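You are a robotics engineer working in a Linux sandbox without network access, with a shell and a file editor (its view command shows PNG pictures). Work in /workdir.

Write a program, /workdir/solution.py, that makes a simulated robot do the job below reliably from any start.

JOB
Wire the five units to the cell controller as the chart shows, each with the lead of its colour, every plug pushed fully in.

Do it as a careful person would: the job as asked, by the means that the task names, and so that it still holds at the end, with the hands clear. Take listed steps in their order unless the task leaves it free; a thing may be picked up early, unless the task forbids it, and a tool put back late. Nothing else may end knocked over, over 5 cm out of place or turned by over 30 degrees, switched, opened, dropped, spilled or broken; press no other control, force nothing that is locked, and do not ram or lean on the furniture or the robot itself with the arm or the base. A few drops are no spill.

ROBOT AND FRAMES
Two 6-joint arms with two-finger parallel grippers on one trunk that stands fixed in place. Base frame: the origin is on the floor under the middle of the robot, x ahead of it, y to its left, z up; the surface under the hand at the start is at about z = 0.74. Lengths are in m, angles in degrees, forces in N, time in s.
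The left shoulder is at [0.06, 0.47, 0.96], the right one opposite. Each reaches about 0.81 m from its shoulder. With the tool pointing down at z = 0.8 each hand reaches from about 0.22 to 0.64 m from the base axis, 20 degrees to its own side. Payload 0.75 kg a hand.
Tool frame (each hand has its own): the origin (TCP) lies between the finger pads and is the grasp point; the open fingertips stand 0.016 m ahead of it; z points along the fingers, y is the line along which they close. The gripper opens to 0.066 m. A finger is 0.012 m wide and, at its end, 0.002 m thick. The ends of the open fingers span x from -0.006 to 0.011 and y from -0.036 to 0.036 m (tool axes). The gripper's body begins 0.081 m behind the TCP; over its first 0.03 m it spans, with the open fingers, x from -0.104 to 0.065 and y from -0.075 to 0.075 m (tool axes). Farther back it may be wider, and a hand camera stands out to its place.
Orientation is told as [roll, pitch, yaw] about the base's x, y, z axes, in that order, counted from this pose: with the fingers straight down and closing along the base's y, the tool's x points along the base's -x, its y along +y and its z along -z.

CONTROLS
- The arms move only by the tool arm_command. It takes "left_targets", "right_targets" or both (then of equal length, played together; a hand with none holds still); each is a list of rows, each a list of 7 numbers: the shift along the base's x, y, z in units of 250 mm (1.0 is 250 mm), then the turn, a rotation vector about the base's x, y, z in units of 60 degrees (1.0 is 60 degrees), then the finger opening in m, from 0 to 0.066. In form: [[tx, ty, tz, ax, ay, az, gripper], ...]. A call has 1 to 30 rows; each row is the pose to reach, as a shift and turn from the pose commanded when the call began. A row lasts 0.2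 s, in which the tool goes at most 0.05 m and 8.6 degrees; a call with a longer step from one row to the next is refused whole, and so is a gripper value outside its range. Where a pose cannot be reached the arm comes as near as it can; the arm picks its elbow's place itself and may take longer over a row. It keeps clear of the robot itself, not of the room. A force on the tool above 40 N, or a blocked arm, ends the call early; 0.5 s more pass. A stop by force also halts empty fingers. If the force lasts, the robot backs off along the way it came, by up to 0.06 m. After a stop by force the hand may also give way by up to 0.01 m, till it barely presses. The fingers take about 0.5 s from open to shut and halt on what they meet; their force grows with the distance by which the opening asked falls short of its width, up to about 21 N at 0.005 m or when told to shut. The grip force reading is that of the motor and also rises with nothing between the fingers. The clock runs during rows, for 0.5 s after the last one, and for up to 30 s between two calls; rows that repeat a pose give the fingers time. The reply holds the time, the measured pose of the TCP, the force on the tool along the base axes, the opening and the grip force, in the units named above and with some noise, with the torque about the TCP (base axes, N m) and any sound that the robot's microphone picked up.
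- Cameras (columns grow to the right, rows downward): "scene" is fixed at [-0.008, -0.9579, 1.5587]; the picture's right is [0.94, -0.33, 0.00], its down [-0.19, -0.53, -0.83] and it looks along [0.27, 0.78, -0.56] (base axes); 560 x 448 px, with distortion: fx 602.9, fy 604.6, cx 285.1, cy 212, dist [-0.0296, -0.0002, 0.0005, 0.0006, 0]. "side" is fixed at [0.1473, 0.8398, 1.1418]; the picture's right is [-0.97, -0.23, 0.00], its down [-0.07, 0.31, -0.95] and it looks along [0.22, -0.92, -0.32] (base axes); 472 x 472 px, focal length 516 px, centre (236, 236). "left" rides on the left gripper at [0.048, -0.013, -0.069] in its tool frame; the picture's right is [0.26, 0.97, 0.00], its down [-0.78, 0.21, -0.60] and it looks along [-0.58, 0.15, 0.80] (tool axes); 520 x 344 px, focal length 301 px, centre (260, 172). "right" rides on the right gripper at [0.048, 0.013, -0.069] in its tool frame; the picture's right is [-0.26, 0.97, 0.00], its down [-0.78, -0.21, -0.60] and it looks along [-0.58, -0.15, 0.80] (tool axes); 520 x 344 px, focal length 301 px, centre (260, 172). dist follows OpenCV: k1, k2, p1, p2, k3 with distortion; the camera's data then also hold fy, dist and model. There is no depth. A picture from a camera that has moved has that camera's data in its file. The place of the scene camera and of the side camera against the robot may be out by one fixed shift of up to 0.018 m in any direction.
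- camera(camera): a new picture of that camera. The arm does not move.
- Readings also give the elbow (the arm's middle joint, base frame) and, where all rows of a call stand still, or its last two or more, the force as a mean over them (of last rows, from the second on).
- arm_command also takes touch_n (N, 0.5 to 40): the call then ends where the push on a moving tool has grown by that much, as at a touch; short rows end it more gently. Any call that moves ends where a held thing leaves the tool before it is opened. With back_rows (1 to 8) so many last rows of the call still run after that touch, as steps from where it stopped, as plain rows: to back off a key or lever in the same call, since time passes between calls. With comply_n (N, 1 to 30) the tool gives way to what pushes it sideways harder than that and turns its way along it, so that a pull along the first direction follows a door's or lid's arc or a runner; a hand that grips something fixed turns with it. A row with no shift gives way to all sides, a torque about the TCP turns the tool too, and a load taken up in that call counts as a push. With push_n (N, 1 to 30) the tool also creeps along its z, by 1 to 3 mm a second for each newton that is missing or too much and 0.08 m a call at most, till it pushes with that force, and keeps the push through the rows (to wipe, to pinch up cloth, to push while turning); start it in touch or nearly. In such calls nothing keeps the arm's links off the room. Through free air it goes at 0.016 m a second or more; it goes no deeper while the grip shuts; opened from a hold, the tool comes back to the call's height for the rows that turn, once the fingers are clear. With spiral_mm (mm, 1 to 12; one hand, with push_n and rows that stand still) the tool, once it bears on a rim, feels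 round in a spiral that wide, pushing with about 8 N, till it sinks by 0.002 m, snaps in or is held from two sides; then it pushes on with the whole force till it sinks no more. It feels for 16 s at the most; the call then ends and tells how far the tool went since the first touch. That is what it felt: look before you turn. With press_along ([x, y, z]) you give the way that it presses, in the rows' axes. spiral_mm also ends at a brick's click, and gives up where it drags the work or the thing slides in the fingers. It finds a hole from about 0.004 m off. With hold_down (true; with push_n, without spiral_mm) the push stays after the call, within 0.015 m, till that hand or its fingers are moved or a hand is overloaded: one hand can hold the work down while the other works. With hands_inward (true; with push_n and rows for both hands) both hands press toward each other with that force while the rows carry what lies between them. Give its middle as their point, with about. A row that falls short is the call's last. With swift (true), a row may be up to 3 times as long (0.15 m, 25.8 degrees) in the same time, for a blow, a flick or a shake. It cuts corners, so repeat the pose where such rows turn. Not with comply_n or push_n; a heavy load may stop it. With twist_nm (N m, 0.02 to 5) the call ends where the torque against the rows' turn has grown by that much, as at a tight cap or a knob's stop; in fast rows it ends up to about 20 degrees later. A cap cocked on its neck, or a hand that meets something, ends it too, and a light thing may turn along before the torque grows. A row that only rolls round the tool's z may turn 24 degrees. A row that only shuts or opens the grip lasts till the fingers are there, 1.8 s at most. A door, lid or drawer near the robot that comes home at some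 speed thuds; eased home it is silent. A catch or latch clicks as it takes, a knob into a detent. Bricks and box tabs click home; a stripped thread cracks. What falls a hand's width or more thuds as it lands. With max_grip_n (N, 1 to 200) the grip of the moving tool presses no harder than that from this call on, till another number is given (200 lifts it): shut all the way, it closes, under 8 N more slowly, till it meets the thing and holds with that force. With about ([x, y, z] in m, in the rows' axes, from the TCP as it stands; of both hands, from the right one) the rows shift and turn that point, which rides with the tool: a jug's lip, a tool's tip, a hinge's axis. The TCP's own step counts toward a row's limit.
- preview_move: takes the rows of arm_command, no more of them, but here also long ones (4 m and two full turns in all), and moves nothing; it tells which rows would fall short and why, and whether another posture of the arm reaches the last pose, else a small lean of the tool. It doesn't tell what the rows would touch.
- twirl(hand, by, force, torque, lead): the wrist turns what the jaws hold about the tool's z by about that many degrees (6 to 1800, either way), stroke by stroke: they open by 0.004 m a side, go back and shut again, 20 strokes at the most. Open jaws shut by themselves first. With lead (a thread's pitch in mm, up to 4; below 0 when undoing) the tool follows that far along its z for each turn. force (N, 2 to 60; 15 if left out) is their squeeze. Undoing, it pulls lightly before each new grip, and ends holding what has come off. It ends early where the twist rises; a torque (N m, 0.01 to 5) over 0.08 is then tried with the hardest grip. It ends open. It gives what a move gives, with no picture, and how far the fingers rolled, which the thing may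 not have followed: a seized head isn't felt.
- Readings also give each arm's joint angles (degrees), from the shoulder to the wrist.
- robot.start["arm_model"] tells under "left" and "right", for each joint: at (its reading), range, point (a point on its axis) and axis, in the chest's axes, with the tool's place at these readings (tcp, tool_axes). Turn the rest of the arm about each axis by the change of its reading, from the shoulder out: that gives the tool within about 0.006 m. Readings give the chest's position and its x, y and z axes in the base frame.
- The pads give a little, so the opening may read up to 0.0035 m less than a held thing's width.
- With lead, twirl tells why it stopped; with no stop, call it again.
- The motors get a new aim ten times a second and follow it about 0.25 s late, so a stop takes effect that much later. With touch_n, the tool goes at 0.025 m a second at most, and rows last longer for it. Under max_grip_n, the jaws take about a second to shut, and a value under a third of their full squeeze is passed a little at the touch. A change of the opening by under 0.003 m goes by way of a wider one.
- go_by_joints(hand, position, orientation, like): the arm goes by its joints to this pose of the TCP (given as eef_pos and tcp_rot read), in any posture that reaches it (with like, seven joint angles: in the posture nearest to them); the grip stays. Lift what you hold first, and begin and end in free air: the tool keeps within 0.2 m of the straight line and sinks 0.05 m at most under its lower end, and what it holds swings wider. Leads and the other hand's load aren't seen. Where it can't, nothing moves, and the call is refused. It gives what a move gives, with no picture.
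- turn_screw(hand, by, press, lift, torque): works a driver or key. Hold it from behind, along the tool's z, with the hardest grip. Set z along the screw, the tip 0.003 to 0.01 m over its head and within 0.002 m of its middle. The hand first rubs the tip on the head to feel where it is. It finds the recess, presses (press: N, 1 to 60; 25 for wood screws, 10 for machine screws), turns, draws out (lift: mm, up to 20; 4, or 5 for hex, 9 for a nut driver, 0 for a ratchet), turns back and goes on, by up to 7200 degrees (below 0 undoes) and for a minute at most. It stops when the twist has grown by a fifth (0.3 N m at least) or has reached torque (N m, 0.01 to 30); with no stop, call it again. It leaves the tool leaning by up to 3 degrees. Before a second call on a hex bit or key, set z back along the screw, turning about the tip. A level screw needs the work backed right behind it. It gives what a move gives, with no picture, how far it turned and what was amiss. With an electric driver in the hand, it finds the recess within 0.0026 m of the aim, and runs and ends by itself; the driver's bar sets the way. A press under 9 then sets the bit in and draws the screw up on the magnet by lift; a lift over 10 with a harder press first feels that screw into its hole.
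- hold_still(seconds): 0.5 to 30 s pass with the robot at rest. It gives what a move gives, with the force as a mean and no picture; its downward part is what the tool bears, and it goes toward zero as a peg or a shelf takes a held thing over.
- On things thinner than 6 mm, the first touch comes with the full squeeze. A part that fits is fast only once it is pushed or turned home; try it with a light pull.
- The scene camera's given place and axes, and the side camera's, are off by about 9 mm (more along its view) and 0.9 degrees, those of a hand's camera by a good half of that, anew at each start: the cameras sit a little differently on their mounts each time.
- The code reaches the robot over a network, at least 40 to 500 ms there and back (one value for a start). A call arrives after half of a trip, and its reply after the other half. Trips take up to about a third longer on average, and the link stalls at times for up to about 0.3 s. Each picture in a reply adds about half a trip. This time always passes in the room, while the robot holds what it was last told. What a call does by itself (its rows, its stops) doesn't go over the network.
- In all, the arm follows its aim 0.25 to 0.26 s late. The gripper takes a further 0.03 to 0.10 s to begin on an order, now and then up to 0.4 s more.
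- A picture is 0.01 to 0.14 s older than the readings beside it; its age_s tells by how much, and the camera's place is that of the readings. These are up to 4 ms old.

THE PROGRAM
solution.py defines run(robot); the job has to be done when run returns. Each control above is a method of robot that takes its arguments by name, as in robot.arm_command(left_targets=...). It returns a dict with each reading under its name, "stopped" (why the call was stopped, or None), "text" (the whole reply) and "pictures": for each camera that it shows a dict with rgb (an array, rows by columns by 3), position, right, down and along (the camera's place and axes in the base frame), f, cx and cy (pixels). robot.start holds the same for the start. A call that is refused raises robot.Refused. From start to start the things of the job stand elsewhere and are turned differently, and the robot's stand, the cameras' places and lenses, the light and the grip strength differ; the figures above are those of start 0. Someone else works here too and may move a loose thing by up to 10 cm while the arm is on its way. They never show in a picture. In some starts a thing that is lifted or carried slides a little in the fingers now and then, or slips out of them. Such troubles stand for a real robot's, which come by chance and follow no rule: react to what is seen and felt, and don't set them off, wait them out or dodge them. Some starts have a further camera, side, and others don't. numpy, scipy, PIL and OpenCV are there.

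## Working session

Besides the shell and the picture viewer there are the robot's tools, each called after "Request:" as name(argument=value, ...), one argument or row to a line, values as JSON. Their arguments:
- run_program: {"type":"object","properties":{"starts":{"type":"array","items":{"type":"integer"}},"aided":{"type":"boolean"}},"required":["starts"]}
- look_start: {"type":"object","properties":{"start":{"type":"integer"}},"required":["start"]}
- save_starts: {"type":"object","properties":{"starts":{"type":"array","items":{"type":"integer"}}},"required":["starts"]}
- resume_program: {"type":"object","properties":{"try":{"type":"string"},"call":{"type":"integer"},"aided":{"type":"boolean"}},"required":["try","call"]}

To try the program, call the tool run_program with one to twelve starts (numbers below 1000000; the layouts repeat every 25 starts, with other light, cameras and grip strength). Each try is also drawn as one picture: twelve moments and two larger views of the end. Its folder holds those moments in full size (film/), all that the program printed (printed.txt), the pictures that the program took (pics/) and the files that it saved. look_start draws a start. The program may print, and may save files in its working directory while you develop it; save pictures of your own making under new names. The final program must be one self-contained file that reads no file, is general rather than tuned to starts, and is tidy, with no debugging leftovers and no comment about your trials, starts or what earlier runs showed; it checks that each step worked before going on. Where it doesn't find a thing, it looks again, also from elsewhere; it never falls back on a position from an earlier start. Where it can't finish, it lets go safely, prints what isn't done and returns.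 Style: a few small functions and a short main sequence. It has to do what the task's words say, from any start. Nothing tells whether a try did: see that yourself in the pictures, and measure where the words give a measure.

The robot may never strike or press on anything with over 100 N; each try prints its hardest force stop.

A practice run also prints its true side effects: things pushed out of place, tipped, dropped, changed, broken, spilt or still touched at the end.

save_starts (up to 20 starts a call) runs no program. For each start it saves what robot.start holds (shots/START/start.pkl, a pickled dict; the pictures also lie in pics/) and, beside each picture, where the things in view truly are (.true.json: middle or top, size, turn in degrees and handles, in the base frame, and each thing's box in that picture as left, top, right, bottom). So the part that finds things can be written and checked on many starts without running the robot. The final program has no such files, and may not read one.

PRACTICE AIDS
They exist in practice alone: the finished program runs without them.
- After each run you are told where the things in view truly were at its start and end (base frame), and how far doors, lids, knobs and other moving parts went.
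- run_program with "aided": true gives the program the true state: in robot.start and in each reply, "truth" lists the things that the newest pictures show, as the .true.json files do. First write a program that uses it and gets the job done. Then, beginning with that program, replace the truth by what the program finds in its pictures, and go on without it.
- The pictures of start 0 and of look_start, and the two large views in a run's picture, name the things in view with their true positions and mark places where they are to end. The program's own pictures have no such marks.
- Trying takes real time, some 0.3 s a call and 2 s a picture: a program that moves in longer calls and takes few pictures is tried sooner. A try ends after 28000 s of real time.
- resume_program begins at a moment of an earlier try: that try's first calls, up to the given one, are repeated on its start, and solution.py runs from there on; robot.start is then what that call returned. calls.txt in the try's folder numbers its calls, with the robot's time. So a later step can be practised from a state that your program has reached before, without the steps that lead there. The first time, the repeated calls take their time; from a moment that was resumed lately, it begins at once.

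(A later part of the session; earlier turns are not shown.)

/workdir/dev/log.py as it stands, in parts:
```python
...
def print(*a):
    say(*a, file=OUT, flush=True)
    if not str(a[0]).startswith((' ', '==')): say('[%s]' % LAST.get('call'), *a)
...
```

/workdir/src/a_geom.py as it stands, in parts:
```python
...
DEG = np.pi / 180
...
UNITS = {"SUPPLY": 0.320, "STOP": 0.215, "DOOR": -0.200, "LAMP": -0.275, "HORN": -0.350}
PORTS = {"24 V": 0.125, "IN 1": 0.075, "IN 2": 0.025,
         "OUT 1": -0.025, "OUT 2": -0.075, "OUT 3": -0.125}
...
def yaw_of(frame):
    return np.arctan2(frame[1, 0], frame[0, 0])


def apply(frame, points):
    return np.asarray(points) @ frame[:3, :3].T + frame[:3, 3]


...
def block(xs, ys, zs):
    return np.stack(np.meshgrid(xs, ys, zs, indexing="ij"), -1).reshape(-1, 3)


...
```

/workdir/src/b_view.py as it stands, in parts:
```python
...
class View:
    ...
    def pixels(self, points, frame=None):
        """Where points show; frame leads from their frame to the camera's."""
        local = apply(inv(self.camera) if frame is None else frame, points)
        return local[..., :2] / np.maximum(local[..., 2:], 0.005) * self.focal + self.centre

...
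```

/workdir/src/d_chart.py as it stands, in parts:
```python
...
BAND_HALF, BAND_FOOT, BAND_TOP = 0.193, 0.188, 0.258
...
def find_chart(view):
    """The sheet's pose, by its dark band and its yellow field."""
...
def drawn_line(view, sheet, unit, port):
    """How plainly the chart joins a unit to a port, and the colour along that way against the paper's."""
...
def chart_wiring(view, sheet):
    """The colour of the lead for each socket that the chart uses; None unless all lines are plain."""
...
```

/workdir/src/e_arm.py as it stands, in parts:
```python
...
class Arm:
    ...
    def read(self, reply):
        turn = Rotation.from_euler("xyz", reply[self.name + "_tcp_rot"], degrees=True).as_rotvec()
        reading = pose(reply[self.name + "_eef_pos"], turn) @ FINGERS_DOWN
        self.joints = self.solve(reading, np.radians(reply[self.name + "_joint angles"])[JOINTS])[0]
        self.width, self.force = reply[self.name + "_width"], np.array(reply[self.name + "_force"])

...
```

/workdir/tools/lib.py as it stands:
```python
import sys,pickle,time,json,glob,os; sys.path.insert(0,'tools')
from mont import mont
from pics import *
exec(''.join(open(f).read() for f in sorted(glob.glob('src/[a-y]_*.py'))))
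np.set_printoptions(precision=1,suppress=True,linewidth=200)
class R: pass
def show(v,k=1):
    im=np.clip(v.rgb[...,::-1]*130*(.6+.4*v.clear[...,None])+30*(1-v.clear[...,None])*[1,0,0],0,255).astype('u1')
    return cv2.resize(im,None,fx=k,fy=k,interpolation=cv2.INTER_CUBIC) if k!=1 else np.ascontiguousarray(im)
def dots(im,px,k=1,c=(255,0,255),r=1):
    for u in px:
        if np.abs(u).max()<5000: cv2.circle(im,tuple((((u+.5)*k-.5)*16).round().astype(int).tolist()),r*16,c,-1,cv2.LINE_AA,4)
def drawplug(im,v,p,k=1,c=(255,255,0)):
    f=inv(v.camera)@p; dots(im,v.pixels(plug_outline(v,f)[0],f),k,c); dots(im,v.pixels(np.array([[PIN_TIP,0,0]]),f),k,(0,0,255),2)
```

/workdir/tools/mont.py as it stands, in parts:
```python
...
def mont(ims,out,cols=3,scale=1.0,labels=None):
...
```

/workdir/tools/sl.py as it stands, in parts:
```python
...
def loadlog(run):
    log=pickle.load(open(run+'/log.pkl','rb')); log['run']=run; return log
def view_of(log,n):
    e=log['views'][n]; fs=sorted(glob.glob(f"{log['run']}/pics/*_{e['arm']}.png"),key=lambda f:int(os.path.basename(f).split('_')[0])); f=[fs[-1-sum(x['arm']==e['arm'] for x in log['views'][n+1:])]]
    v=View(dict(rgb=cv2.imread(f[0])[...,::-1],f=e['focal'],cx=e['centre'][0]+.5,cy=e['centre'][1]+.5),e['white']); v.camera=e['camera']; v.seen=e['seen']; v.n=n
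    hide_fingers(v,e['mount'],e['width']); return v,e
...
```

Request:
run_program(
  starts=[129,132,134,138,139,141,144,145,149,127,128,133],
  aided=false,
)

```text
start 129: the program ran to its end; ended at 88 s after 39 calls; force stops 0; side effects: none; picture: runs/018_start129/film.png
truly, at the start (base frame, m): blue lead middle [0.345, 0.177, 0.743]; blue plug middle [0.443, 0.272, 0.747], turned -63.0 degrees; blue plug middle [0.477, 0.211, 0.748], turned -62.0 degrees; red lead middle [0.354, 0.148, 0.743]; red plug middle [0.49, 0.152, 0.747], turned -102.0 degrees; red plug middle [0.474, 0.083, 0.747], turned -102.0 degrees; black lead middle [0.32, -0.049, 0.743]; black plug middle [0.455, -0.03, 0.747], turned -97.0 degrees; black plug middle [0.447, -0.1, 0.747], turned -97.0 degrees; yellow lead middle [0.332, -0.197, 0.743]; yellow plug middle [0.455, -0.14, 0.747], turned -80.0 degrees; yellow plug middle [0.467, -0.209, 0.748], turned -79.0 degrees; green lead middle [0.37, -0.264, 0.743]; green plug middle [0.505, -0.284, 0.747], turned -114.0 degrees; green plug middle [0.476, -0.348, 0.747], turned -113.0 degrees
truly, at the end (base frame, m): blue lead middle [0.345, 0.177, 0.743]; blue plug middle [0.443, 0.272, 0.747], turned -63.0 degrees; blue plug middle [0.477, 0.211, 0.748], turned -62.0 degrees; red lead middle [0.354, 0.148, 0.743]; red plug middle [0.49, 0.152, 0.747], turned -102.0 degrees; red plug middle [0.474, 0.083, 0.747], turned -102.0 degrees; black lead middle [0.32, -0.049, 0.743]; black plug middle [0.455, -0.03, 0.747], turned -97.0 degrees; black plug middle [0.447, -0.1, 0.747], turned -97.0 degrees; yellow lead middle [0.332, -0.197, 0.743]; yellow plug middle [0.455, -0.14, 0.747], turned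 -80.0 degrees; yellow plug middle [0.467, -0.209, 0.748], turned -79.0 degrees; green lead middle [0.37, -0.264, 0.743]; green plug middle [0.505, -0.284, 0.747], turned -114.0 degrees; green plug middle [0.476, -0.348, 0.747], turned -113.0 degrees
[38] Not done: the chart could not be read
sim s 87 calls 39 real s 179 cpu 29

start 132: the program ran to its end; ended at 689 s after 480 calls; force stops 0; side effects: none; picture: runs/018_start132/film.png
truly, at the start (base frame, m): blue lead middle [0.293, 0.273, 0.743]; blue plug middle [0.426, 0.302, 0.747], turned -93.0 degrees; blue plug middle [0.423, 0.232, 0.747], turned -93.0 degrees; red lead middle [0.281, 0.123, 0.743]; red plug middle [0.412, 0.162, 0.747], turned -88.0 degrees; red plug middle [0.412, 0.092, 0.748], turned -89.0 degrees; black lead middle [0.351, 0.026, 0.743]; black plug middle [0.485, 0.007, 0.747], turned -114.0 degrees; black plug middle [0.458, -0.057, 0.747], turned -116.0 degrees; yellow lead middle [0.326, -0.218, 0.743]; yellow plug middle [0.456, -0.179, 0.747], turned -88.0 degrees; yellow plug middle [0.458, -0.249, 0.747], turned -88.0 degrees; green lead middle [0.274, -0.382, 0.743]; green plug middle [0.382, -0.299, 0.747], turned -67.0 degrees; green plug middle [0.409, -0.364, 0.747], turned -67.0 degrees
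truly, at the end (base frame, m): blue lead middle [0.415, -0.08, 0.757]; blue plug middle [0.531, 0.055, 0.782], turned -90.0 degrees; blue plug middle [0.53, -0.22, 0.781], turned -90.0 degrees; red lead middle [0.408, 0.186, 0.757]; red plug middle [0.531, 0.3, 0.782], turned -91.0 degrees; red plug middle [0.53, 0.105, 0.782], turned -91.0 degrees; black lead middle [0.426, -0.206, 0.759]; black plug middle [0.53, -0.044, 0.782], turned -92.0 degrees; black plug middle [0.53, -0.37, 0.781], turned -90.0 degrees; yellow lead middle [0.407, 0.118, 0.755]; yellow plug middle [0.531, 0.195, 0.782], turned -91.0 degrees; yellow plug middle [0.53, 0.005, 0.781], turned -89.0 degrees; green lead middle [0.403, -0.211, 0.754]; green plug middle [0.53, -0.145, 0.781], turned -90.0 degrees; green plug middle [0.53, -0.295, 0.781], turned -90.0 degrees
[479] CHECKED 0 [] {'24 V': 10.0, 'OUT 1': 9.2, 'IN 2': 9.5, 'STOP': 9.5, 'OUT 3': 9.0, 'LAMP': 10.0, 'HORN': 10.0, 'IN 1': 10.0, 'DOOR': 9.3, 'SUPPLY': 9.9}
sim s 689 calls 480 real s 1336 cpu 147

start 134: the program ran to its end; ended at 776 s after 556 calls; force stops 0; side effects: none; picture: runs/018_start134/film.png
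truly, at the start (base frame, m): blue lead middle [0.293, 0.323, 0.743]; blue plug middle [0.397, 0.413, 0.747], turned -65.0 degrees; blue plug middle [0.426, 0.349, 0.747], turned -66.0 degrees; red lead middle [0.288, 0.249, 0.743]; red plug middle [0.423, 0.231, 0.747], turned -111.0 degrees; red plug middle [0.397, 0.166, 0.747], turned -112.0 degrees; black lead middle [0.276, 0.002, 0.744]; black plug middle [0.381, 0.09, 0.747], turned -66.0 degrees; black plug middle [0.409, 0.025, 0.748], turned -64.0 degrees; yellow lead middle [0.278, -0.025, 0.743]; yellow plug middle [0.42, -0.021, 0.747], turned -104.0 degrees; yellow plug middle [0.39, -0.087, 0.747], turned -98.0 degrees; green lead middle [0.284, -0.167, 0.743]; green plug middle [0.42, -0.176, 0.747], turned -109.0 degrees; green plug middle [0.397, -0.242, 0.747], turned -109.0 degrees; wiring chart middle [0.717, 0.11, 0.873], turned -96.0 degrees
truly, at the end (base frame, m): blue lead middle [0.384, 0.057, 0.765]; blue plug middle [0.481, 0.155, 0.782], turned -90.0 degrees; blue plug middle [0.48, -0.12, 0.781], turned -91.0 degrees; red lead middle [0.39, 0.254, 0.767]; red plug middle [0.48, 0.4, 0.781], turned 83.0 degrees; red plug middle [0.48, 0.205, 0.781], turned -90.0 degrees; black lead middle [0.376, -0.108, 0.759]; black plug middle [0.481, 0.055, 0.782], turned -90.0 degrees; black plug middle [0.481, -0.27, 0.782], turned -90.0 degrees; yellow lead middle [0.373, 0.247, 0.765]; yellow plug middle [0.48, 0.295, 0.782], turned -89.0 degrees; yellow plug middle [0.481, 0.105, 0.782], turned -90.0 degrees; green lead middle [0.353, -0.112, 0.754]; green plug middle [0.48, -0.045, 0.781], turned -89.0 degrees; green plug middle [0.48, -0.195, 0.781], turned -89.0 degrees
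[437] Trying again: the blue plug did not go into DOOR
[535] CHECKED 0 [] {'OUT 1': 10.0, '24 V': 10.0, 'IN 2': 10.0, 'STOP': 8.3, 'OUT 3': 9.1, 'LAMP': 10.0, 'HORN': 10.0, 'IN 1': 10.0, 'DOOR': 10.0, 'SUPPLY': 9.6}
[555] CHECKED 0 [] {'OUT 1': 10.0, '24 V': 9.7, 'IN 2': 10.0, 'STOP': 9.5, 'OUT 3': 9.0, 'LAMP': 9.8, 'HORN': 10.0, 'IN 1': 10.0, 'DOOR': 10.0, 'SUPPLY': 9.7}
sim s 775 calls 556 real s 1687 cpu 154

start 138: the program ran to its end; ended at 2266 s after 1283 calls; force stops 0; side effects: none; picture: runs/018_start138/film.png
truly, at the start (base frame, m): blue lead middle [0.356, 0.252, 0.743]; blue plug middle [0.46, 0.34, 0.747], turned -65.0 degrees; blue plug middle [0.491, 0.276, 0.747], turned -64.0 degrees; red lead middle [0.313, 0.218, 0.743]; red plug middle [0.448, 0.203, 0.748], turned -109.0 degrees; red plug middle [0.423, 0.138, 0.747], turned -111.0 degrees; black lead middle [0.373, 0.0, 0.743]; black plug middle [0.476, 0.018, 0.747], turned -62.0 degrees; black plug middle [0.509, -0.044, 0.747], turned -62.0 degrees; yellow lead middle [0.285, -0.056, 0.743]; yellow plug middle [0.419, -0.081, 0.747], turned -115.0 degrees; yellow plug middle [0.389, -0.144, 0.747], turned -115.0 degrees; green lead middle [0.343, -0.348, 0.743]; green plug middle [0.437, -0.249, 0.747], turned -58.0 degrees; green plug middle [0.474, -0.309, 0.747], turned -58.0 degrees; wiring chart middle [0.729, 0.125, 0.873], turned -93.0 degrees
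truly, at the end (base frame, m): blue lead middle [0.434, 0.25, 0.762]; blue plug middle [0.53, 0.105, 0.782], turned -90.0 degrees; blue plug middle [0.439, 0.309, 0.757], turned -145.0 degrees; red lead middle [0.405, 0.251, 0.757]; red plug middle [0.53, 0.35, 0.781], turned -90.0 degrees; red plug middle [0.53, 0.155, 0.781], turned -90.0 degrees; black lead middle [0.448, -0.123, 0.761]; black plug middle [0.53, 0.005, 0.782], turned -89.0 degrees; black plug middle [0.53, -0.32, 0.781], turned -90.0 degrees; yellow lead middle [0.448, 0.091, 0.766]; yellow plug middle [0.53, 0.245, 0.782], turned -88.0 degrees; yellow plug middle [0.53, 0.056, 0.781], turned -90.0 degrees; green lead middle [0.404, -0.152, 0.755]; green plug middle [0.53, -0.094, 0.781], turned -91.0 degrees; green plug middle [0.53, -0.244, 0.781], turned -91.0 degrees
] Trying again: the blue plug could not be gripped
[374] STOP stopped in row 2 (right hand): the held thing left the tool; the commanded pose is now the measured one
[377] Trying again: the blue plug could not be gripped
[392] Trying again: the blue plug could not be gripped
[405] Trying again: the blue plug had to be moved by its lead
[457] Trying again: another lead was caught with the yellow plug
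[478] Trying again: another lead was caught with the yellow plug
[479] SOUND pop
[520] CHECKED 0 ['DOOR', 'HORN'] {'OUT 1': 8.2, '24 V': 9.9, 'IN 2': 9.8, 'OUT 3': 8.7, 'LAMP': 9.5, 'HORN': 10.0, 'IN 1': 9.9, 'SUPPLY': 9.4, 'STOP': 8.9}
[581] Trying again: the blue plug is not where it was
[588] Trying again: the blue plug is not where it was
[596] Trying again: the blue plug is not where it was
[609] Trying again: the blue lead is out of reach
[615] Trying again: the blue plug is not where it was
[644] Trying again: no loose plug was found
[672] Trying again: the blue plug is not where it was
[700] Trying again: the blue plug is not where it was
[726] Trying again: the blue lead is out of reach
[756] Trying again: the blue plug is not where it was
[784] Trying again: no loose plug was found
[790] Trying again: the blue plug is not where it was
[819] Trying again: the blue plug is not where it was
[847] Trying again: no loose plug was found
[853] Trying again: the blue lead is out of reach
[861] Trying again: the blue lead is out of reach
[891] Trying again: no loose plug was found
[919] Trying again: no loose plug was found
[947] Trying again: no loose plug was found
[953] Trying again: the blue lead is out of reach
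[981] Trying again: the blue lead is out of reach
[1011] Trying again: no loose plug was found
[1017] Trying again: the blue lead is out of reach
[1047] Trying again: no loose plug was found
[1053] Trying again: the blue lead is out of reach
[1081] Trying again: the blue lead is out of reach
[1111] Trying again: no loose plug was found
[1117] Trying again: the blue lead is out of reach
[1145] Trying again: the blue lead is out of reach
[1175] Trying again: no loose plug was found
[1181] Trying again: the blue lead is out of reach
[1211] Trying again: no loose plug was found
[1239] Trying again: no loose plug was found
[1245] Trying again: the blue lead is out of reach
[1253] Trying again: the blue lead is out of reach
[1283] Trying again: no loose plug was found
[1283] Not done: no plug is fully in at DOOR
sim s 2266 calls 1283 real s 3596 cpu 474

start 139: the program ran to its end; ended at 51 s after 24 calls; force stops 0; side effects: none; picture: runs/018_start139/film.png
truly, at the start (base frame, m): blue lead middle [0.335, 0.186, 0.743]; blue plug middle [0.433, 0.28, 0.747], turned -61.0 degrees; blue plug middle [0.467, 0.219, 0.747], turned -61.0 degrees; red lead middle [0.269, -0.022, 0.742]; red plug middle [0.367, 0.074, 0.747], turned -60.0 degrees; red plug middle [0.401, 0.013, 0.747], turned -60.0 degrees; black lead middle [0.325, -0.16, 0.743]; black plug middle [0.423, -0.066, 0.747], turned -61.0 degrees; black plug middle [0.457, -0.127, 0.747], turned -61.0 degrees; yellow lead middle [0.363, -0.245, 0.744]; yellow plug middle [0.491, -0.195, 0.747], turned -85.0 degrees; yellow plug middle [0.496, -0.265, 0.747], turned -85.0 degrees; green lead middle [0.351, -0.411, 0.743]; green plug middle [0.479, -0.365, 0.747], turned -85.0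 degrees; green plug middle [0.485, -0.435, 0.747], turned -85.0 degrees
truly, at the end (base frame, m): blue lead middle [0.335, 0.186, 0.743]; blue plug middle [0.433, 0.28, 0.747], turned -61.0 degrees; blue plug middle [0.467, 0.219, 0.747], turned -61.0 degrees; red lead middle [0.269, -0.022, 0.742]; red plug middle [0.367, 0.074, 0.747], turned -60.0 degrees; red plug middle [0.401, 0.013, 0.747], turned -60.0 degrees; black lead middle [0.325, -0.16, 0.743]; black plug middle [0.423, -0.066, 0.747], turned -61.0 degrees; black plug middle [0.457, -0.127, 0.747], turned -61.0 degrees; yellow lead middle [0.363, -0.245, 0.744]; yellow plug middle [0.491, -0.195, 0.747], turned -85.0 degrees; yellow plug middle [0.496, -0.265, 0.747], turned -85.0 degrees; green lead middle [0.351, -0.411, 0.743]; green plug middle [0.479, -0.365, 0.747], turned -85.0 degrees; green plug middle [0.485, -0.435, 0.747], turned -85.0 degrees
[24] Not done: the equipment was not found
sim s 50 calls 24 real s 138 cpu 30

start 141: the program ran to its end; ended at 649 s after 424 calls; force stops 0; side effects: none; picture: runs/018_start141/film.png
truly, at the start (base frame, m): blue lead middle [0.284, 0.276, 0.743]; blue plug middle [0.419, 0.299, 0.747], turned -95.0 degrees; blue plug middle [0.412, 0.229, 0.747], turned -95.0 degrees; red lead middle [0.344, 0.149, 0.743]; red plug middle [0.481, 0.169, 0.747], turned -96.0 degrees; red plug middle [0.469, 0.1, 0.747], turned -100.0 degrees; black lead middle [0.312, 0.043, 0.744]; black plug middle [0.449, 0.026, 0.747], turned -108.0 degrees; black plug middle [0.42, -0.037, 0.747], turned -115.0 degrees; yellow lead middle [0.351, -0.12, 0.743]; yellow plug middle [0.487, -0.112, 0.747], turned -101.0 degrees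; yellow plug middle [0.473, -0.18, 0.747], turned -101.0 degrees; green lead middle [0.317, -0.258, 0.743]; green plug middle [0.451, -0.231, 0.747], turned -94.0 degrees; green plug middle [0.446, -0.301, 0.747], turned -94.0 degrees
truly, at the end (base frame, m): blue lead middle [0.414, -0.08, 0.757]; blue plug middle [0.53, 0.055, 0.781], turned -90.0 degrees; blue plug middle [0.53, -0.22, 0.781], turned -90.0 degrees; red lead middle [0.41, 0.176, 0.757]; red plug middle [0.53, 0.3, 0.781], turned -91.0 degrees; red plug middle [0.53, 0.105, 0.781], turned -90.0 degrees; black lead middle [0.426, -0.206, 0.759]; black plug middle [0.531, -0.045, 0.782], turned -92.0 degrees; black plug middle [0.531, -0.37, 0.781], turned -90.0 degrees; yellow lead middle [0.408, 0.121, 0.755]; yellow plug middle [0.53, 0.195, 0.781], turned -90.0 degrees; yellow plug middle [0.53, 0.005, 0.781], turned -90.0 degrees; green lead middle [0.403, -0.232, 0.754]; green plug middle [0.53, -0.145, 0.781], turned -89.0 degrees; green plug middle [0.53, -0.295, 0.781], turned -89.0 degrees
[423] CHECKED 0 [] {'24 V': 9.8, 'OUT 1': 9.4, 'IN 2': 9.9, 'STOP': 9.0, 'LAMP': 9.7, 'OUT 3': 8.9, 'HORN': 10.0, 'IN 1': 9.1, 'DOOR': 10.0, 'SUPPLY': 10.0}
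sim s 649 calls 424 real s 1218 cpu 141

start 144: the program ran to its end; ended at 763 s after 451 calls; force stops 0; side effects: none; picture: runs/018_start144/film.png
truly, at the start (base frame, m): blue lead middle [0.335, 0.27, 0.743]; blue plug middle [0.469, 0.295, 0.747], turned -94.0 degrees; blue plug middle [0.464, 0.226, 0.747], turned -94.0 degrees; red lead middle [0.346, 0.136, 0.743]; red plug middle [0.478, 0.173, 0.747], turned -89.0 degrees; red plug middle [0.479, 0.103, 0.747], turned -89.0 degrees; black lead middle [0.376, -0.139, 0.743]; black plug middle [0.46, -0.032, 0.748], turned -54.0 degrees; black plug middle [0.503, -0.088, 0.747], turned -53.0 degrees; yellow lead middle [0.348, -0.102, 0.743]; yellow plug middle [0.474, -0.156, 0.747], turned -127.0 degrees; yellow plug middle [0.43, -0.21, 0.747], turned -131.0 degrees; green lead middle [0.273, -0.377, 0.743]; green plug middle [0.384, -0.298, 0.747], turned -69.0 degrees; green plug middle [0.408, -0.363, 0.747], turned -69.0 degrees
truly, at the end (base frame, m): blue lead middle [0.415, -0.079, 0.758]; blue plug middle [0.53, 0.055, 0.781], turned -91.0 degrees; blue plug middle [0.531, -0.22, 0.781], turned -90.0 degrees; red lead middle [0.406, 0.194, 0.756]; red plug middle [0.53, 0.3, 0.781], turned -90.0 degrees; red plug middle [0.53, 0.105, 0.781], turned -90.0 degrees; black lead middle [0.457, -0.177, 0.77]; black plug middle [0.531, -0.045, 0.781], turned -90.0 degrees; black plug middle [0.531, -0.37, 0.782], turned -83.0 degrees; yellow lead middle [0.455, 0.026, 0.771]; yellow plug middle [0.53, 0.194, 0.782], turned -86.0 degrees; yellow plug middle [0.53, 0.005, 0.782], turned 88.0 degrees; green lead middle [0.403, -0.212, 0.754]; green plug middle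 [0.53, -0.145, 0.781], turned -90.0 degrees; green plug middle [0.53, -0.295, 0.781], turned -89.0 degrees
[270] Trying again: the black plug was out of reach
[289] Trying again: the black plug could not be gripped
[450] CHECKED 0 [] {'24 V': 9.8, 'OUT 1': 9.7, 'IN 2': 9.7, 'STOP': 9.8, 'OUT 3': 9.4, 'LAMP': 9.6, 'HORN': 10.0, 'IN 1': 9.4, 'DOOR': 10.0, 'SUPPLY': 10.0}
sim s 763 calls 451 real s 1369 cpu 146

start 145: the program ran to its end; ended at 632 s after 421 calls; force stops 0; side effects: none; picture: runs/018_start145/film.png
truly, at the start (base frame, m): blue lead middle [0.362, 0.303, 0.743]; blue plug middle [0.499, 0.296, 0.747], turned -107.0 degrees; blue plug middle [0.476, 0.231, 0.747], turned -112.0 degrees; red lead middle [0.392, 0.189, 0.744]; red plug middle [0.522, 0.157, 0.747], turned -117.0 degrees; red plug middle [0.492, 0.094, 0.747], turned -116.0 degrees; black lead middle [0.325, 0.014, 0.743]; black plug middle [0.46, -0.009, 0.747], turned -115.0 degrees; black plug middle [0.43, -0.073, 0.747], turned -115.0 degrees; yellow lead middle [0.374, -0.133, 0.744]; yellow plug middle [0.51, -0.134, 0.747], turned -106.0 degrees; yellow plug middle [0.491, -0.201, 0.747], turned -105.0 degrees; green lead middle [0.364, -0.215, 0.743]; green plug middle [0.493, -0.257, 0.747], turned -123.0 degrees; green plug middle [0.455, -0.316, 0.747], turned -123.0 degrees; wiring chart middle [0.76, -0.11, 0.873], turned -96.0 degrees
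truly, at the end (base frame, m): blue lead middle [0.414, -0.079, 0.757]; blue plug middle [0.53, 0.055, 0.781], turned -91.0 degrees; blue plug middle [0.53, -0.22, 0.781], turned -90.0 degrees; red lead middle [0.41, 0.176, 0.757]; red plug middle [0.53, 0.3, 0.781], turned -91.0 degrees; red plug middle [0.531, 0.105, 0.782], turned -90.0 degrees; black lead middle [0.426, -0.206, 0.76]; black plug middle [0.53, -0.044, 0.782], turned -92.0 degrees; black plug middle [0.531, -0.37, 0.782], turned -90.0 degrees; yellow lead middle [0.408, 0.122, 0.755]; yellow plug middle [0.53, 0.195, 0.781], turned -90.0 degrees; yellow plug middle [0.53, 0.005, 0.781], turned -89.0 degrees; green lead middle [0.403, -0.228, 0.754]; green plug middle [0.53, -0.145, 0.781], turned -89.0 degrees; green plug middle [0.53, -0.295, 0.781], turned -90.0 degrees
[420] CHECKED 0 [] {'24 V': 10.0, 'OUT 1': 9.2, 'IN 2': 9.6, 'STOP': 9.2, 'LAMP': 9.8, 'OUT 3': 9.7, 'HORN': 10.0, 'IN 1': 9.4, 'DOOR': 9.3, 'SUPPLY': 9.8}
sim s 632 calls 421 real s 1208 cpu 136

start 149: the program ran to its end; ended at 714 s after 470 calls; force stops 0; side effects: none; picture: runs/018_start149/film.png
truly, at the start (base frame, m): blue lead middle [0.268, 0.22, 0.743]; blue plug middle [0.346, 0.33, 0.748], turned -44.0 degrees; blue plug middle [0.392, 0.277, 0.747], turned -52.0 degrees; red lead middle [0.309, 0.235, 0.743]; red plug middle [0.443, 0.211, 0.747], turned -116.0 degrees; red plug middle [0.413, 0.147, 0.747], turned -113.0 degrees; black lead middle [0.369, -0.017, 0.743]; black plug middle [0.492, 0.039, 0.747], turned -85.0 degrees; black plug middle [0.504, -0.031, 0.747], turned -81.0 degrees; yellow lead middle [0.316, -0.042, 0.744]; yellow plug middle [0.447, -0.08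, 0.747], turned -120.0 degrees; yellow plug middle [0.411, -0.14, 0.747], turned -119.0 degrees; green lead middle [0.385, -0.17, 0.743]; green plug middle [0.517, -0.201, 0.747], turned -119.0 degrees; green plug middle [0.485, -0.264, 0.747], turned -119.0 degrees
truly, at the end (base frame, m): blue lead middle [0.433, 0.006, 0.766]; blue plug middle [0.531, 0.105, 0.782], turned -111.0 degrees; blue plug middle [0.53, -0.169, 0.781], turned -92.0 degrees; red lead middle [0.44, 0.202, 0.767]; red plug middle [0.53, 0.35, 0.781], turned 58.0 degrees; red plug middle [0.53, 0.155, 0.781], turned -90.0 degrees; black lead middle [0.425, -0.157, 0.759]; black plug middle [0.53, 0.005, 0.781], turned -90.0 degrees; black plug middle [0.531, -0.32, 0.782], turned -90.0 degrees; yellow lead middle [0.42, 0.195, 0.763]; yellow plug middle [0.53, 0.245, 0.782], turned -90.0 degrees; yellow plug middle [0.531, 0.055, 0.782], turned -90.0 degrees; green lead middle [0.403, -0.178, 0.754]; green plug middle [0.531, -0.095, 0.782], turned -89.0 degrees; green plug middle [0.53, -0.245, 0.781], turned -89.0 degrees
[407] Trying again: another lead was caught with the red plug
[449] CHECKED 0 [] {'24 V': 10.0, 'OUT 1': 9.8, 'IN 2': 10.0, 'STOP': 8.7, 'LAMP': 9.8, 'OUT 3': 10.0, 'HORN': 10.0, 'IN 1': 9.9, 'DOOR': 10.0, 'SUPPLY': 9.8}
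[469] CHECKED 0 [] {'24 V': 10.0, 'OUT 1': 9.8, 'IN 2': 10.0, 'STOP': 9.2, 'LAMP': 9.9, 'OUT 3': 10.0, 'HORN': 10.0, 'IN 1': 10.0, 'DOOR': 10.0, 'SUPPLY': 10.0}
sim s 714 calls 470 real s 1441 cpu 157

start 127: the program ran to its end; ended at 816 s after 447 calls; force stops 1, the hardest at 40 N; side effects: none; picture: runs/018_start127/film.png
truly, at the start (base frame, m): blue lead middle [0.273, 0.205, 0.743]; blue plug middle [0.378, 0.292, 0.747], turned -64.0 degrees; blue plug middle [0.407, 0.227, 0.747], turned -66.0 degrees; red lead middle [0.298, 0.117, 0.744]; red plug middle [0.446, 0.175, 0.747], turned -79.0 degrees; red plug middle [0.406, 0.101, 0.747], turned -69.0 degrees; black lead middle [0.35, 0.016, 0.743]; black plug middle [0.484, 0.029, 0.747], turned -91.0 degrees; black plug middle [0.477, -0.038, 0.747], turned -104.0 degrees; yellow lead middle [0.321, -0.187, 0.743]; yellow plug middle [0.456, -0.167, 0.747], turned -97.0 degrees; yellow plug middle [0.448, -0.236, 0.747], turned -97.0 degrees; green lead middle [0.302, -0.386, 0.743]; green plug middle [0.422, -0.32, 0.747], turned -76.0 degrees; green plug middle [0.438, -0.388, 0.747], turned -76.0 degrees
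truly, at the end (base frame, m): blue lead middle [0.507, -0.081, 0.788]; blue plug middle [0.531, 0.055, 0.782], turned 86.0 degrees; blue plug middle [0.527, -0.219, 0.781], turned -155.0 degrees; red lead middle [0.484, 0.118, 0.777]; red plug middle [0.53, 0.299, 0.782], turned 94.0 degrees; red plug middle [0.53, 0.104, 0.782], turned -88.0 degrees; black lead middle [0.471, -0.162, 0.774]; black plug middle [0.531, -0.045, 0.782], turned -90.0 degrees; black plug middle [0.53, -0.369, 0.782], turned -93.0 degrees; yellow lead middle [0.405, 0.093, 0.755]; yellow plug middle [0.531, 0.195, 0.782], turned -90.0 degrees; yellow plug middle [0.53, 0.005, 0.782], turned -89.0 degrees; green lead middle [0.403, -0.213, 0.755]; green plug middle [0.53, -0.144, 0.782], turned -93.0 degrees; green plug middle [0.53, -0.295, 0.781], turned -90.0 degrees
[401] STOP stopped in row 4 (right hand): the force on the tool passed its limit at 40 N (the readings are from after the stop); the commanded pose is now the measured one
[446] CHECKED 0 [] {'24 V': 9.9, 'OUT 1': 9.5, 'IN 2': 9.8, 'STOP': 9.2, 'OUT 3': 9.7, 'LAMP': 9.5, 'HORN': 10.0, 'IN 1': 10.0, 'DOOR': 10.0, 'SUPPLY': 10.0}
sim s 816 calls 447 real s 1589 cpu 144

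start 128: the program ran to its end; ended at 791 s after 491 calls; force stops 1, the hardest at 40 N; side effects: none; picture: runs/018_start128/film.png
truly, at the start (base frame, m): blue lead middle [0.31, 0.21, 0.744]; blue plug middle [0.429, 0.275, 0.747], turned -76.0 degrees; blue plug middle [0.447, 0.207, 0.747], turned -78.0 degrees; red lead middle [0.336, 0.151, 0.743]; red plug middle [0.468, 0.116, 0.747], turned -120.0 degrees; red plug middle [0.432, 0.055, 0.747], turned -119.0 degrees; black lead middle [0.385, -0.117, 0.744]; black plug middle [0.499, -0.047, 0.747], turned -71.0 degrees; black plug middle [0.521, -0.113, 0.747], turned -71.0 degrees; yellow lead middle [0.275, -0.107, 0.742]; yellow plug middle [0.406, -0.07, 0.747], turned -89.0 degrees; yellow plug middle [0.407, -0.14, 0.747], turned -89.0 degrees; green lead middle [0.337, -0.448, 0.743]; green plug middle [0.422, -0.341, 0.747], turned -53.0 degrees; green plug middle [0.464, -0.397, 0.747], turned -53.0 degrees; wiring chart middle [0.76, 0.036, 0.873], turned -82.0 degrees
truly, at the end (base frame, m): blue lead middle [0.426, -0.155, 0.758]; blue plug middle [0.53, 0.005, 0.781], turned -90.0 degrees; blue plug middle [0.53, -0.27, 0.781], turned -90.0 degrees; red lead middle [0.406, 0.143, 0.756]; red plug middle [0.53, 0.25, 0.781], turned -90.0 degrees; red plug middle [0.53, 0.055, 0.781], turned -91.0 degrees; black lead middle [0.439, -0.233, 0.759]; black plug middle [0.531, -0.095, 0.782], turned -90.0 degrees; black plug middle [0.531, -0.42, 0.782], turned -90.0 degrees; yellow lead middle [0.424, 0.006, 0.757]; yellow plug middle [0.531, 0.145, 0.782], turned -89.0 degrees; yellow plug middle [0.53, -0.045, 0.782], turned -91.0 degrees; green lead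 middle [0.404, -0.265, 0.753]; green plug middle [0.53, -0.195, 0.781], turned -89.0 degrees; green plug middle [0.53, -0.345, 0.781], turned -89.0 degrees
[133] STOP stopped in row 3 (right hand): the force on the tool passed its limit at 40 N (the readings are from after the stop); the commanded pose is now the measured one
[224] Trying again: the black lead is out of reach
[244] Trying again: the black plug could not be gripped
[254] SOUND pop
[257] Trying again: the black plug was out of reach
[266] CHECKED 0 ['SUPPLY', 'STOP', 'IN 1', 'OUT 1', 'DOOR', 'HORN'] {'24 V': 9.3, 'STOP': 10.0, 'IN 2': 10.0, 'OUT 3': 8.9, 'LAMP': 9.2}
[311] Trying again: the black plug had to be moved by its lead
[490] CHECKED 0 [] {'24 V': 10.0, 'STOP': 9.1, 'IN 2': 10.0, 'OUT 3': 9.1, 'LAMP': 9.7, 'HORN': 10.0, 'SUPPLY': 9.9, 'IN 1': 9.8, 'DOOR': 9.8, 'OUT 1': 9.6}
sim s 791 calls 491 real s 1647 cpu 189

start 133: the program ran to its end; ended at 917 s after 529 calls; force stops 0; side effects: none; picture: runs/018_start133/film.png
truly, at the start (base frame, m): blue lead middle [0.312, 0.369, 0.743]; blue plug middle [0.447, 0.351, 0.747], turned -113.0 degrees; blue plug middle [0.42, 0.286, 0.747], turned -113.0 degrees; red lead middle [0.298, 0.202, 0.743]; red plug middle [0.431, 0.232, 0.747], turned -92.0 degrees; red plug middle [0.429, 0.162, 0.747], turned -92.0 degrees; black lead middle [0.374, 0.095, 0.743]; black plug middle [0.517, 0.108, 0.747], turned -120.0 degrees; black plug middle [0.482, 0.047, 0.747], turned -120.0 degrees; yellow lead middle [0.376, -0.086, 0.743]; yellow plug middle [0.489, -0.009, 0.747], turned -70.0 degrees; yellow plug middle [0.513, -0.075, 0.747], turned -71.0 degrees; green lead middle [0.361, -0.205, 0.743]; green plug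 middle [0.496, -0.184, 0.747], turned -96.0 degrees; green plug middle [0.488, -0.254, 0.747], turned -96.0 degrees; wiring chart middle [0.746, 0.068, 0.873], turned -81.0 degrees
truly, at the end (base frame, m): blue lead middle [0.415, -0.032, 0.758]; blue plug middle [0.531, 0.105, 0.782], turned -91.0 degrees; blue plug middle [0.53, -0.17, 0.781], turned -90.0 degrees; red lead middle [0.407, 0.247, 0.754]; red plug middle [0.53, 0.35, 0.781], turned -90.0 degrees; red plug middle [0.531, 0.155, 0.782], turned -90.0 degrees; black lead middle [0.451, -0.124, 0.765]; black plug middle [0.53, 0.005, 0.782], turned -90.0 degrees; black plug middle [0.531, -0.32, 0.782], turned -91.0 degrees; yellow lead middle [0.473, 0.087, 0.769]; yellow plug middle [0.53, 0.245, 0.781], turned 91.0 degrees; yellow plug middle [0.531, 0.055, 0.782], turned -89.0 degrees; green lead middle [0.427, -0.121, 0.756]; green plug middle [0.53, -0.095, 0.781], turned -90.0 degrees; green plug middle [0.53, -0.245, 0.781], turned -90.0 degrees
[286] Trying again: another lead was caught with the yellow plug
[497] CHECKED 0 [] {'LAMP': 9.8, 'OUT 3': 9.4, 'OUT 1': 8.6, 'HORN': 10.0, '24 V': 10.0, 'IN 2': 10.0, 'IN 1': 10.0, 'DOOR': 10.0, 'SUPPLY': 9.1, 'STOP': 8.7}
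[528] CHECKED 0 [] {'LAMP': 9.8, 'OUT 3': 9.2, 'OUT 1': 9.4, 'HORN': 10.0, '24 V': 10.0, 'IN 2': 10.0, 'IN 1': 10.0, 'DOOR': 10.0, 'SUPPLY': 9.4, 'STOP': 8.7}
sim s 917 calls 529 real s 1875 cpu 175
```

```bash
cd /workdir && cat runs/018_start139/log.txt | cut -c1-180 | grep -v "     move" | head -40; python tools/sl.py 018_start139 0-11
```

```text
== first_fit t=0 call 0 left 6
 look 0 l call 2 seen 4 corr [-12.4 -21.3   1.    3.5  -1.3   4. ] w 65.8
 look 0 l call 2 seen 1 corr [ -8.2 -15.4   3.3   0.4  -0.9  -0.1] w 65.8
 look 0 l call 2 seen 1 corr [-14.7 -35.6   3.2   2.1  -0.8   2.1] w 65.8
 look 0 l call 2 seen 2 corr [ -1.8 -13.   -3.4   2.3  -1.6   2.1] w 65.8
 look 0 l call 2 seen 1 corr [-9.6 -1.4 -2.6  1.1 -0.9  0.4] w 65.8
 look 0 l call 2 seen 5 corr [24.2  9.9  1.6 -1.2  0.6 -1.6] w 65.8
 look 0 l call 2 seen 0 corr [-7.5 -6.8  1.6  1.2 -0.9  0.8] w 65.8
 look 0 l call 2 seen 3 corr [  9.7 -15.4   0.2  -0.6  -1.6  -1.2] w 65.8
 look 0 l call 2 seen 0 corr [ 0.9 -2.1  0.2 -1.2  0.2  0.6] w 65.8
 look 0 l call 2 seen 1 corr [15.9  5.9 -0.8  0.2 -0.6 -0.9] w 65.8
 look 0 l call 2 seen 0 corr [ 1.9  6.8  0.3  0.3  0.  -1.1] w 65.8
 look 0 l call 2 seen 0 corr [ 3.   4.2 -2.  -1.3  0.9  0.3] w 65.8
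 look 0 l call 2 seen 0 corr [-2.1  1.6  0.1  0.6 -0.1 -0.3] w 65.8
 look 0 l call 2 seen 2 corr [-20.1  -9.1  -4.4   1.9  -0.9   1.6] w 65.8
 look 0 l call 2 seen 0 corr [ 5.2  5.   0.8 -1.5  0.8 -0.8] w 65.8
== first_fit t=6 call 2 left 13
 look 1 l call 4 seen 4 corr [-17.1 -15.9   6.4   3.3  -1.    2.8] w 65.8
 look 1 l call 4 seen 0 corr [13.4  4.6 -5.  -1.   0.4 -0.6] w 65.8
 look 1 l call 4 seen 1 corr [-20.6 -33.    6.2   1.5  -1.4   2.4] w 65.8
 look 1 l call 4 seen 2 corr [ 9.7 -3.9 -4.3  0.8  0.4 -0.3] w 65.8
 look 1 l call 4 seen 1 corr [ 4.6  1.  -3.8  0.3  1.  -1.3] w 65.8
 look 1 l call 4 seen 4 corr [  6.2 -18.1   4.9   3.3  -1.5   2.8] w 65.8
 look 1 l call 4 seen 2 corr [  6.7 -41.    2.1   3.   -2.2   2.5] w 65.8
 look 1 l call 4 seen 3 corr [  2.7 -42.6   3.9   3.3  -1.8   2.8] w 65.8
 look 1 l call 4 seen 0 corr [ 0.2 -7.6 -0.4 -2.3  0.6  3.7] w 65.8
 look 1 l call 4 seen 1 corr [ 8.5  1.9  2.1  1.  -1.2 -0.2] w 65.8
 look 1 l call 4 seen 0 corr [-5.7  2.2  4.5  0.2 -0.4  0.9] w 65.8
 look 1 l call 4 seen 0 corr [-0.9  6.2 -1.6 -1.8  0.8  0.1] w 65.8
 look 1 l call 4 seen 0 corr [ 2.3 -0.2 -1.1  1.3 -0.3 -1.2] w 65.8
 look 1 l call 4 seen 0 corr [ 1.6 -0.9 -3.5 -0.1  0.7  0. ] w 65.8
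 look 1 l call 4 seen 0 corr [-8.5 -1.3  2.7 -0.1 -0.1  1.3] w 65.8
== first_fit t=17 call 4 left 1
 look 2 l call 6 seen 7 corr [-10.4 -19.5  -2.4   3.4  -1.3   2.9] w 65.8
 look 3 l call 8 seen 8 corr [-0.3  0.2  0.3  0.  -0.   0.1] w 65.8
 look 4 l call 10 seen 6 corr [-0.4 -0.1  0.2 -0.1  0.   0. ] w 65.8
 look 5 l call 12 seen 4 corr [-0.1  0.1  0.1 -0.1 -0.   0.1] w 65.8
 look 6 l call 14 seen 1 corr [ 0.2 -0.1 -0.  -0.1  0.  -0. ] w 65.8
== first_fit t=38 call 14 left 9
 look 7 l call 16 seen 6 corr [-16.2 -21.2   3.1   3.4  -1.5   4. ] w 65.8
```

View /workdir/view/a.png

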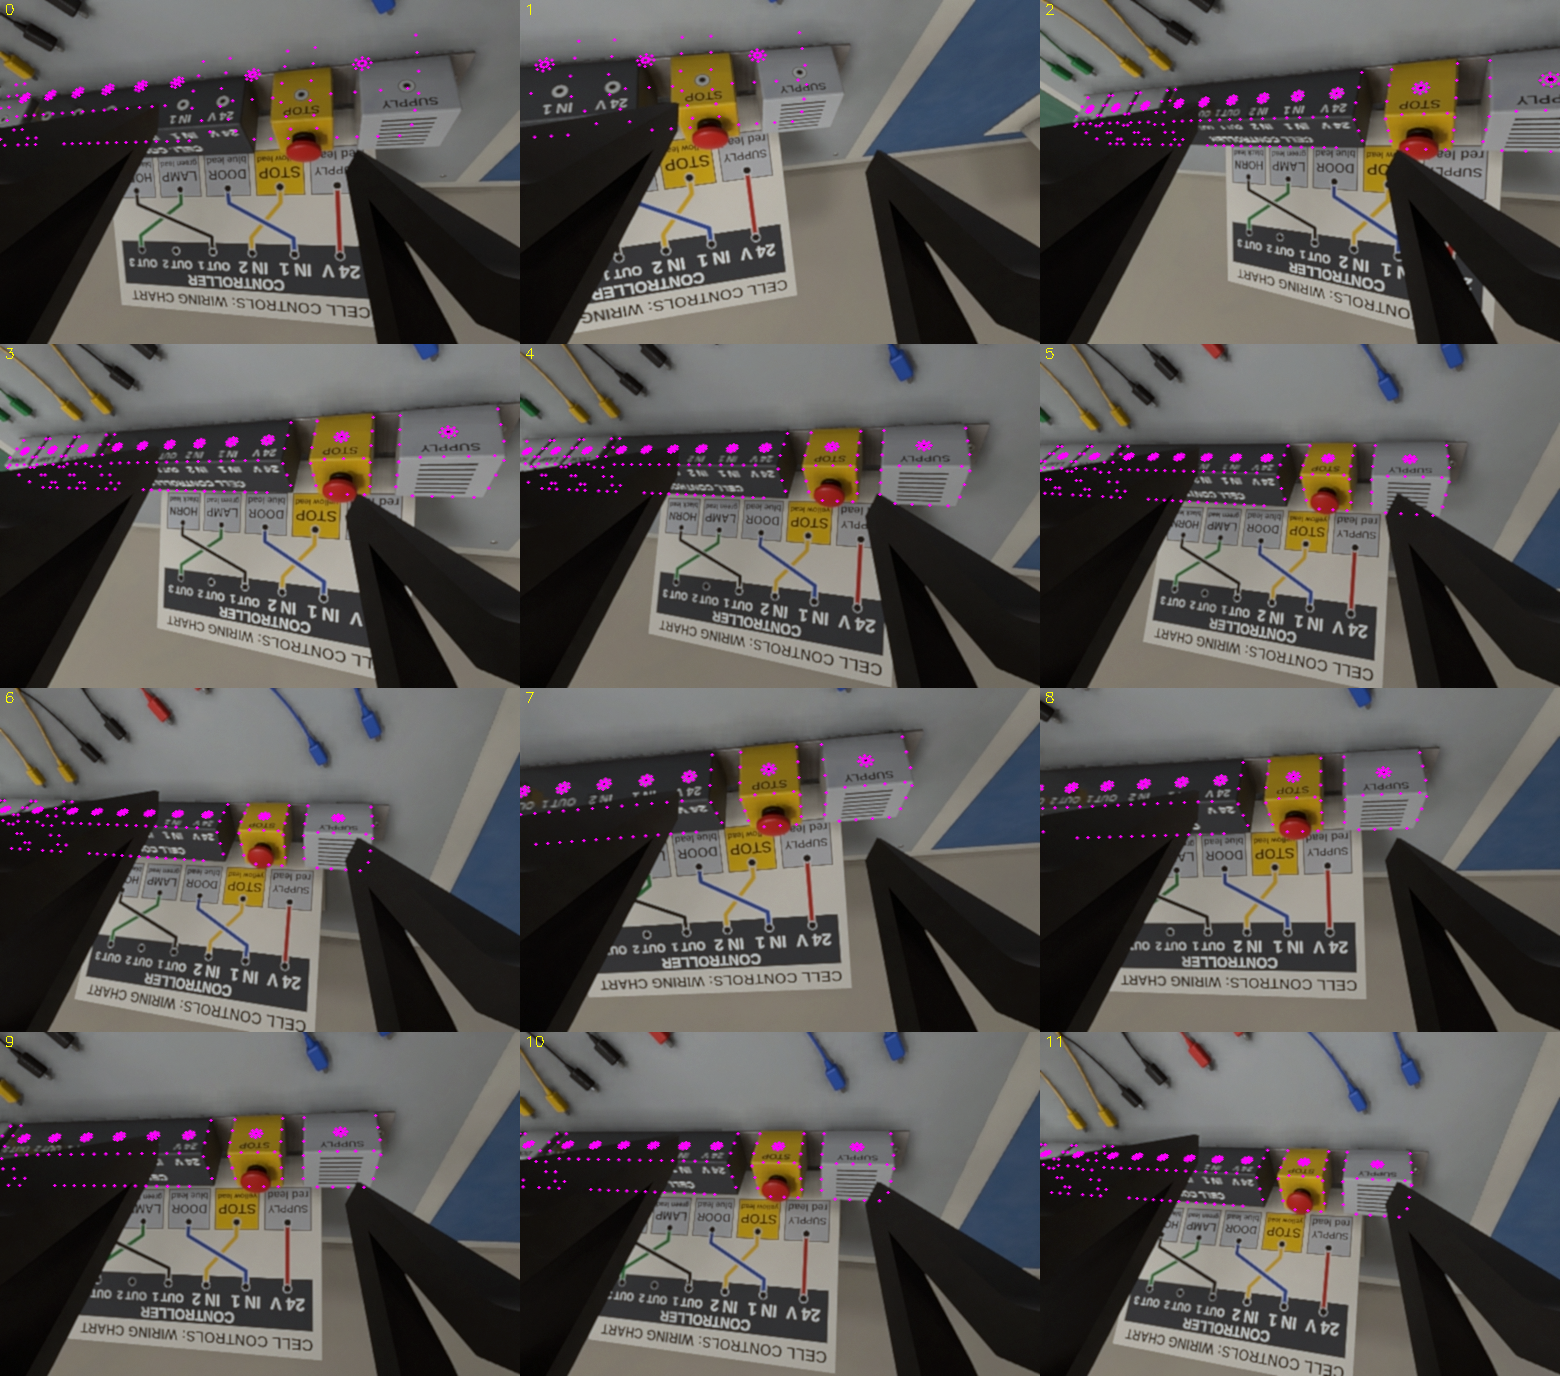

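```bash
cd /workdir && cat runs/018_start129/log.txt | cut -c1-180 | grep -v "     move" | grep -v "look 0\|look 1 " | head -30; cat > /tmp/c.py <<'EOF'
exec(open('tools/sl.py').read().split("if __name__")[0])
log=loadlog('runs/018_start129'); V=log['views']; ims=[]
for i in range(len(V)-6,len(V)):
    v,e=view_of(log,i); s=find_chart(v); im=show(v)
    corners = block([0], [BAND_HALF, -BAND_HALF], [BAND_FOOT, BAND_TOP,0.121,0])
    dots(im,v.pixels(apply(s,corners)),1,r=3)
    print(i,e['arm'],s[:3,3]*1000,yaw_of(s)/DEG,chart_wiring(v,s))
    print(np.array([[drawn_line(v,s,u,p)[0] for p in PORTS] for u in UNITS])*100)
    ims.append(im)
mont(ims,'view/a.png',3,1,list(range(6)))
EOF
python /tmp/c.py
```

```text
== first_fit t=6 call 1 left 6
 look 2 l call 7 seen 5 corr [-0.2 -0.2  0.2 -0.1 -0.1  0. ] w 66.0
 look 3 l call 9 seen 5 corr [-0.2 -0.1  0.  -0.1 -0.   0. ] w 66.0
 look 4 l call 11 seen 4 corr [-0.1 -0.1  0.  -0.1 -0.1 -0. ] w 66.0
== first_fit t=20 call 11 right -6
 look 5 r call 13 seen 9 corr [-11.8  -8.7   3.4   0.   -0.9  -0.5] w 65.8
 look 6 r call 15 seen 7 corr [ 0.3 -0.2 -0.2 -0.1 -0.2 -0.2] w 65.8
 look 7 r call 17 seen 7 corr [ 0.1  0.  -0.1  0.  -0.  -0. ] w 65.8
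 look 8 r call 19 seen 5 corr [ 0. -0.  0.  0. -0. -0.] w 65.8
 look 9 r call 21 seen 5 corr [-0.1  0.1 -0.1  0.1 -0.  -0. ] w 65.8
== read_chart t=34 call 21
Not done: the chart could not be read
10 right [125.6  64.2   2.6] -5.919770834975439 None
[[ 0.   8.5  8.6  1.5  0.8  1. ]
 [ 0.   7.2 69.3  1.2  0.1  0.9]
 [ 5.  75.   1.9  1.1 -0.2  1. ]
 [ 1.5  1.7  1.3  0.9 -0.2 73.1]
 [ 1.2  1.3  0.9 84.1 -0.3 -0.7]]
11 left [132.9  61.9   1.3] -3.2427036332035377 None
[[67.3  0.8  0.5  0.3  0.9  1.5]
 [ 0.9  0.4 64.   0.8  1.   1.7]
 [ 0.6 70.9  0.7  2.   1.4  4.2]
 [ 1.1  2.1  0.6  4.6  1.8 69.4]
 [ 1.1  1.7  1.3 81.9  1.1 -2.1]]
12 right [124.5  65.    2.6] -8.56912447497363 None
[[74.9  7.2  8.1  1.3  0.5  0.8]
 [ 8.7  6.7 70.4  1.   0.   0.9]
 [ 7.4 75.3  2.   1.   0.3  0.7]
 [ 1.8  1.7  1.2  0.6  0.1 73.8]
 [ 1.3  1.2  0.7 84.4 -0.6 -1. ]]
13 left [132.8  61.1   1.4] -2.5190187451501345 None
[[67.2  1.   0.9  0.3  0.9  1.4]
 [ 0.9  0.6 65.5  0.7  1.   1.9]
 [ 0.7 72.2  0.6  1.5  1.6  4.2]
 [ 1.3  2.   1.   4.1  2.1 69.7]
 [ 1.1  1.6  0.6 83.3  1.5 -1.8]]
14 right [123.8  65.2   3. ] -8.77217352969161 None
[[75.   7.2  8.2  1.3  0.4  0.5]
 [ 8.3  6.7 69.5  1.1 -0.1  0.5]
 [ 6.9 74.6  1.6  0.8 -0.4  0.7]
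 [ 1.8  1.4  1.   0.5 -0.5 73.3]
 [ 1.2  0.8  0.5 84.3 -0.5 -0.8]]
15 left [132.1  60.6   1.5] -2.4211603573095837 None
[[68.5  0.9  0.7  0.4  1.   1.6]
 [ 0.9  0.2 64.6  0.7  1.2  1.8]
 [ 0.7 72.   0.7  1.8  1.8  4. ]
 [ 1.2  2.2  0.8  4.7  1.8 69.3]
 [ 1.2  1.9  0.8 83.4  1.1 -2.4]]
```

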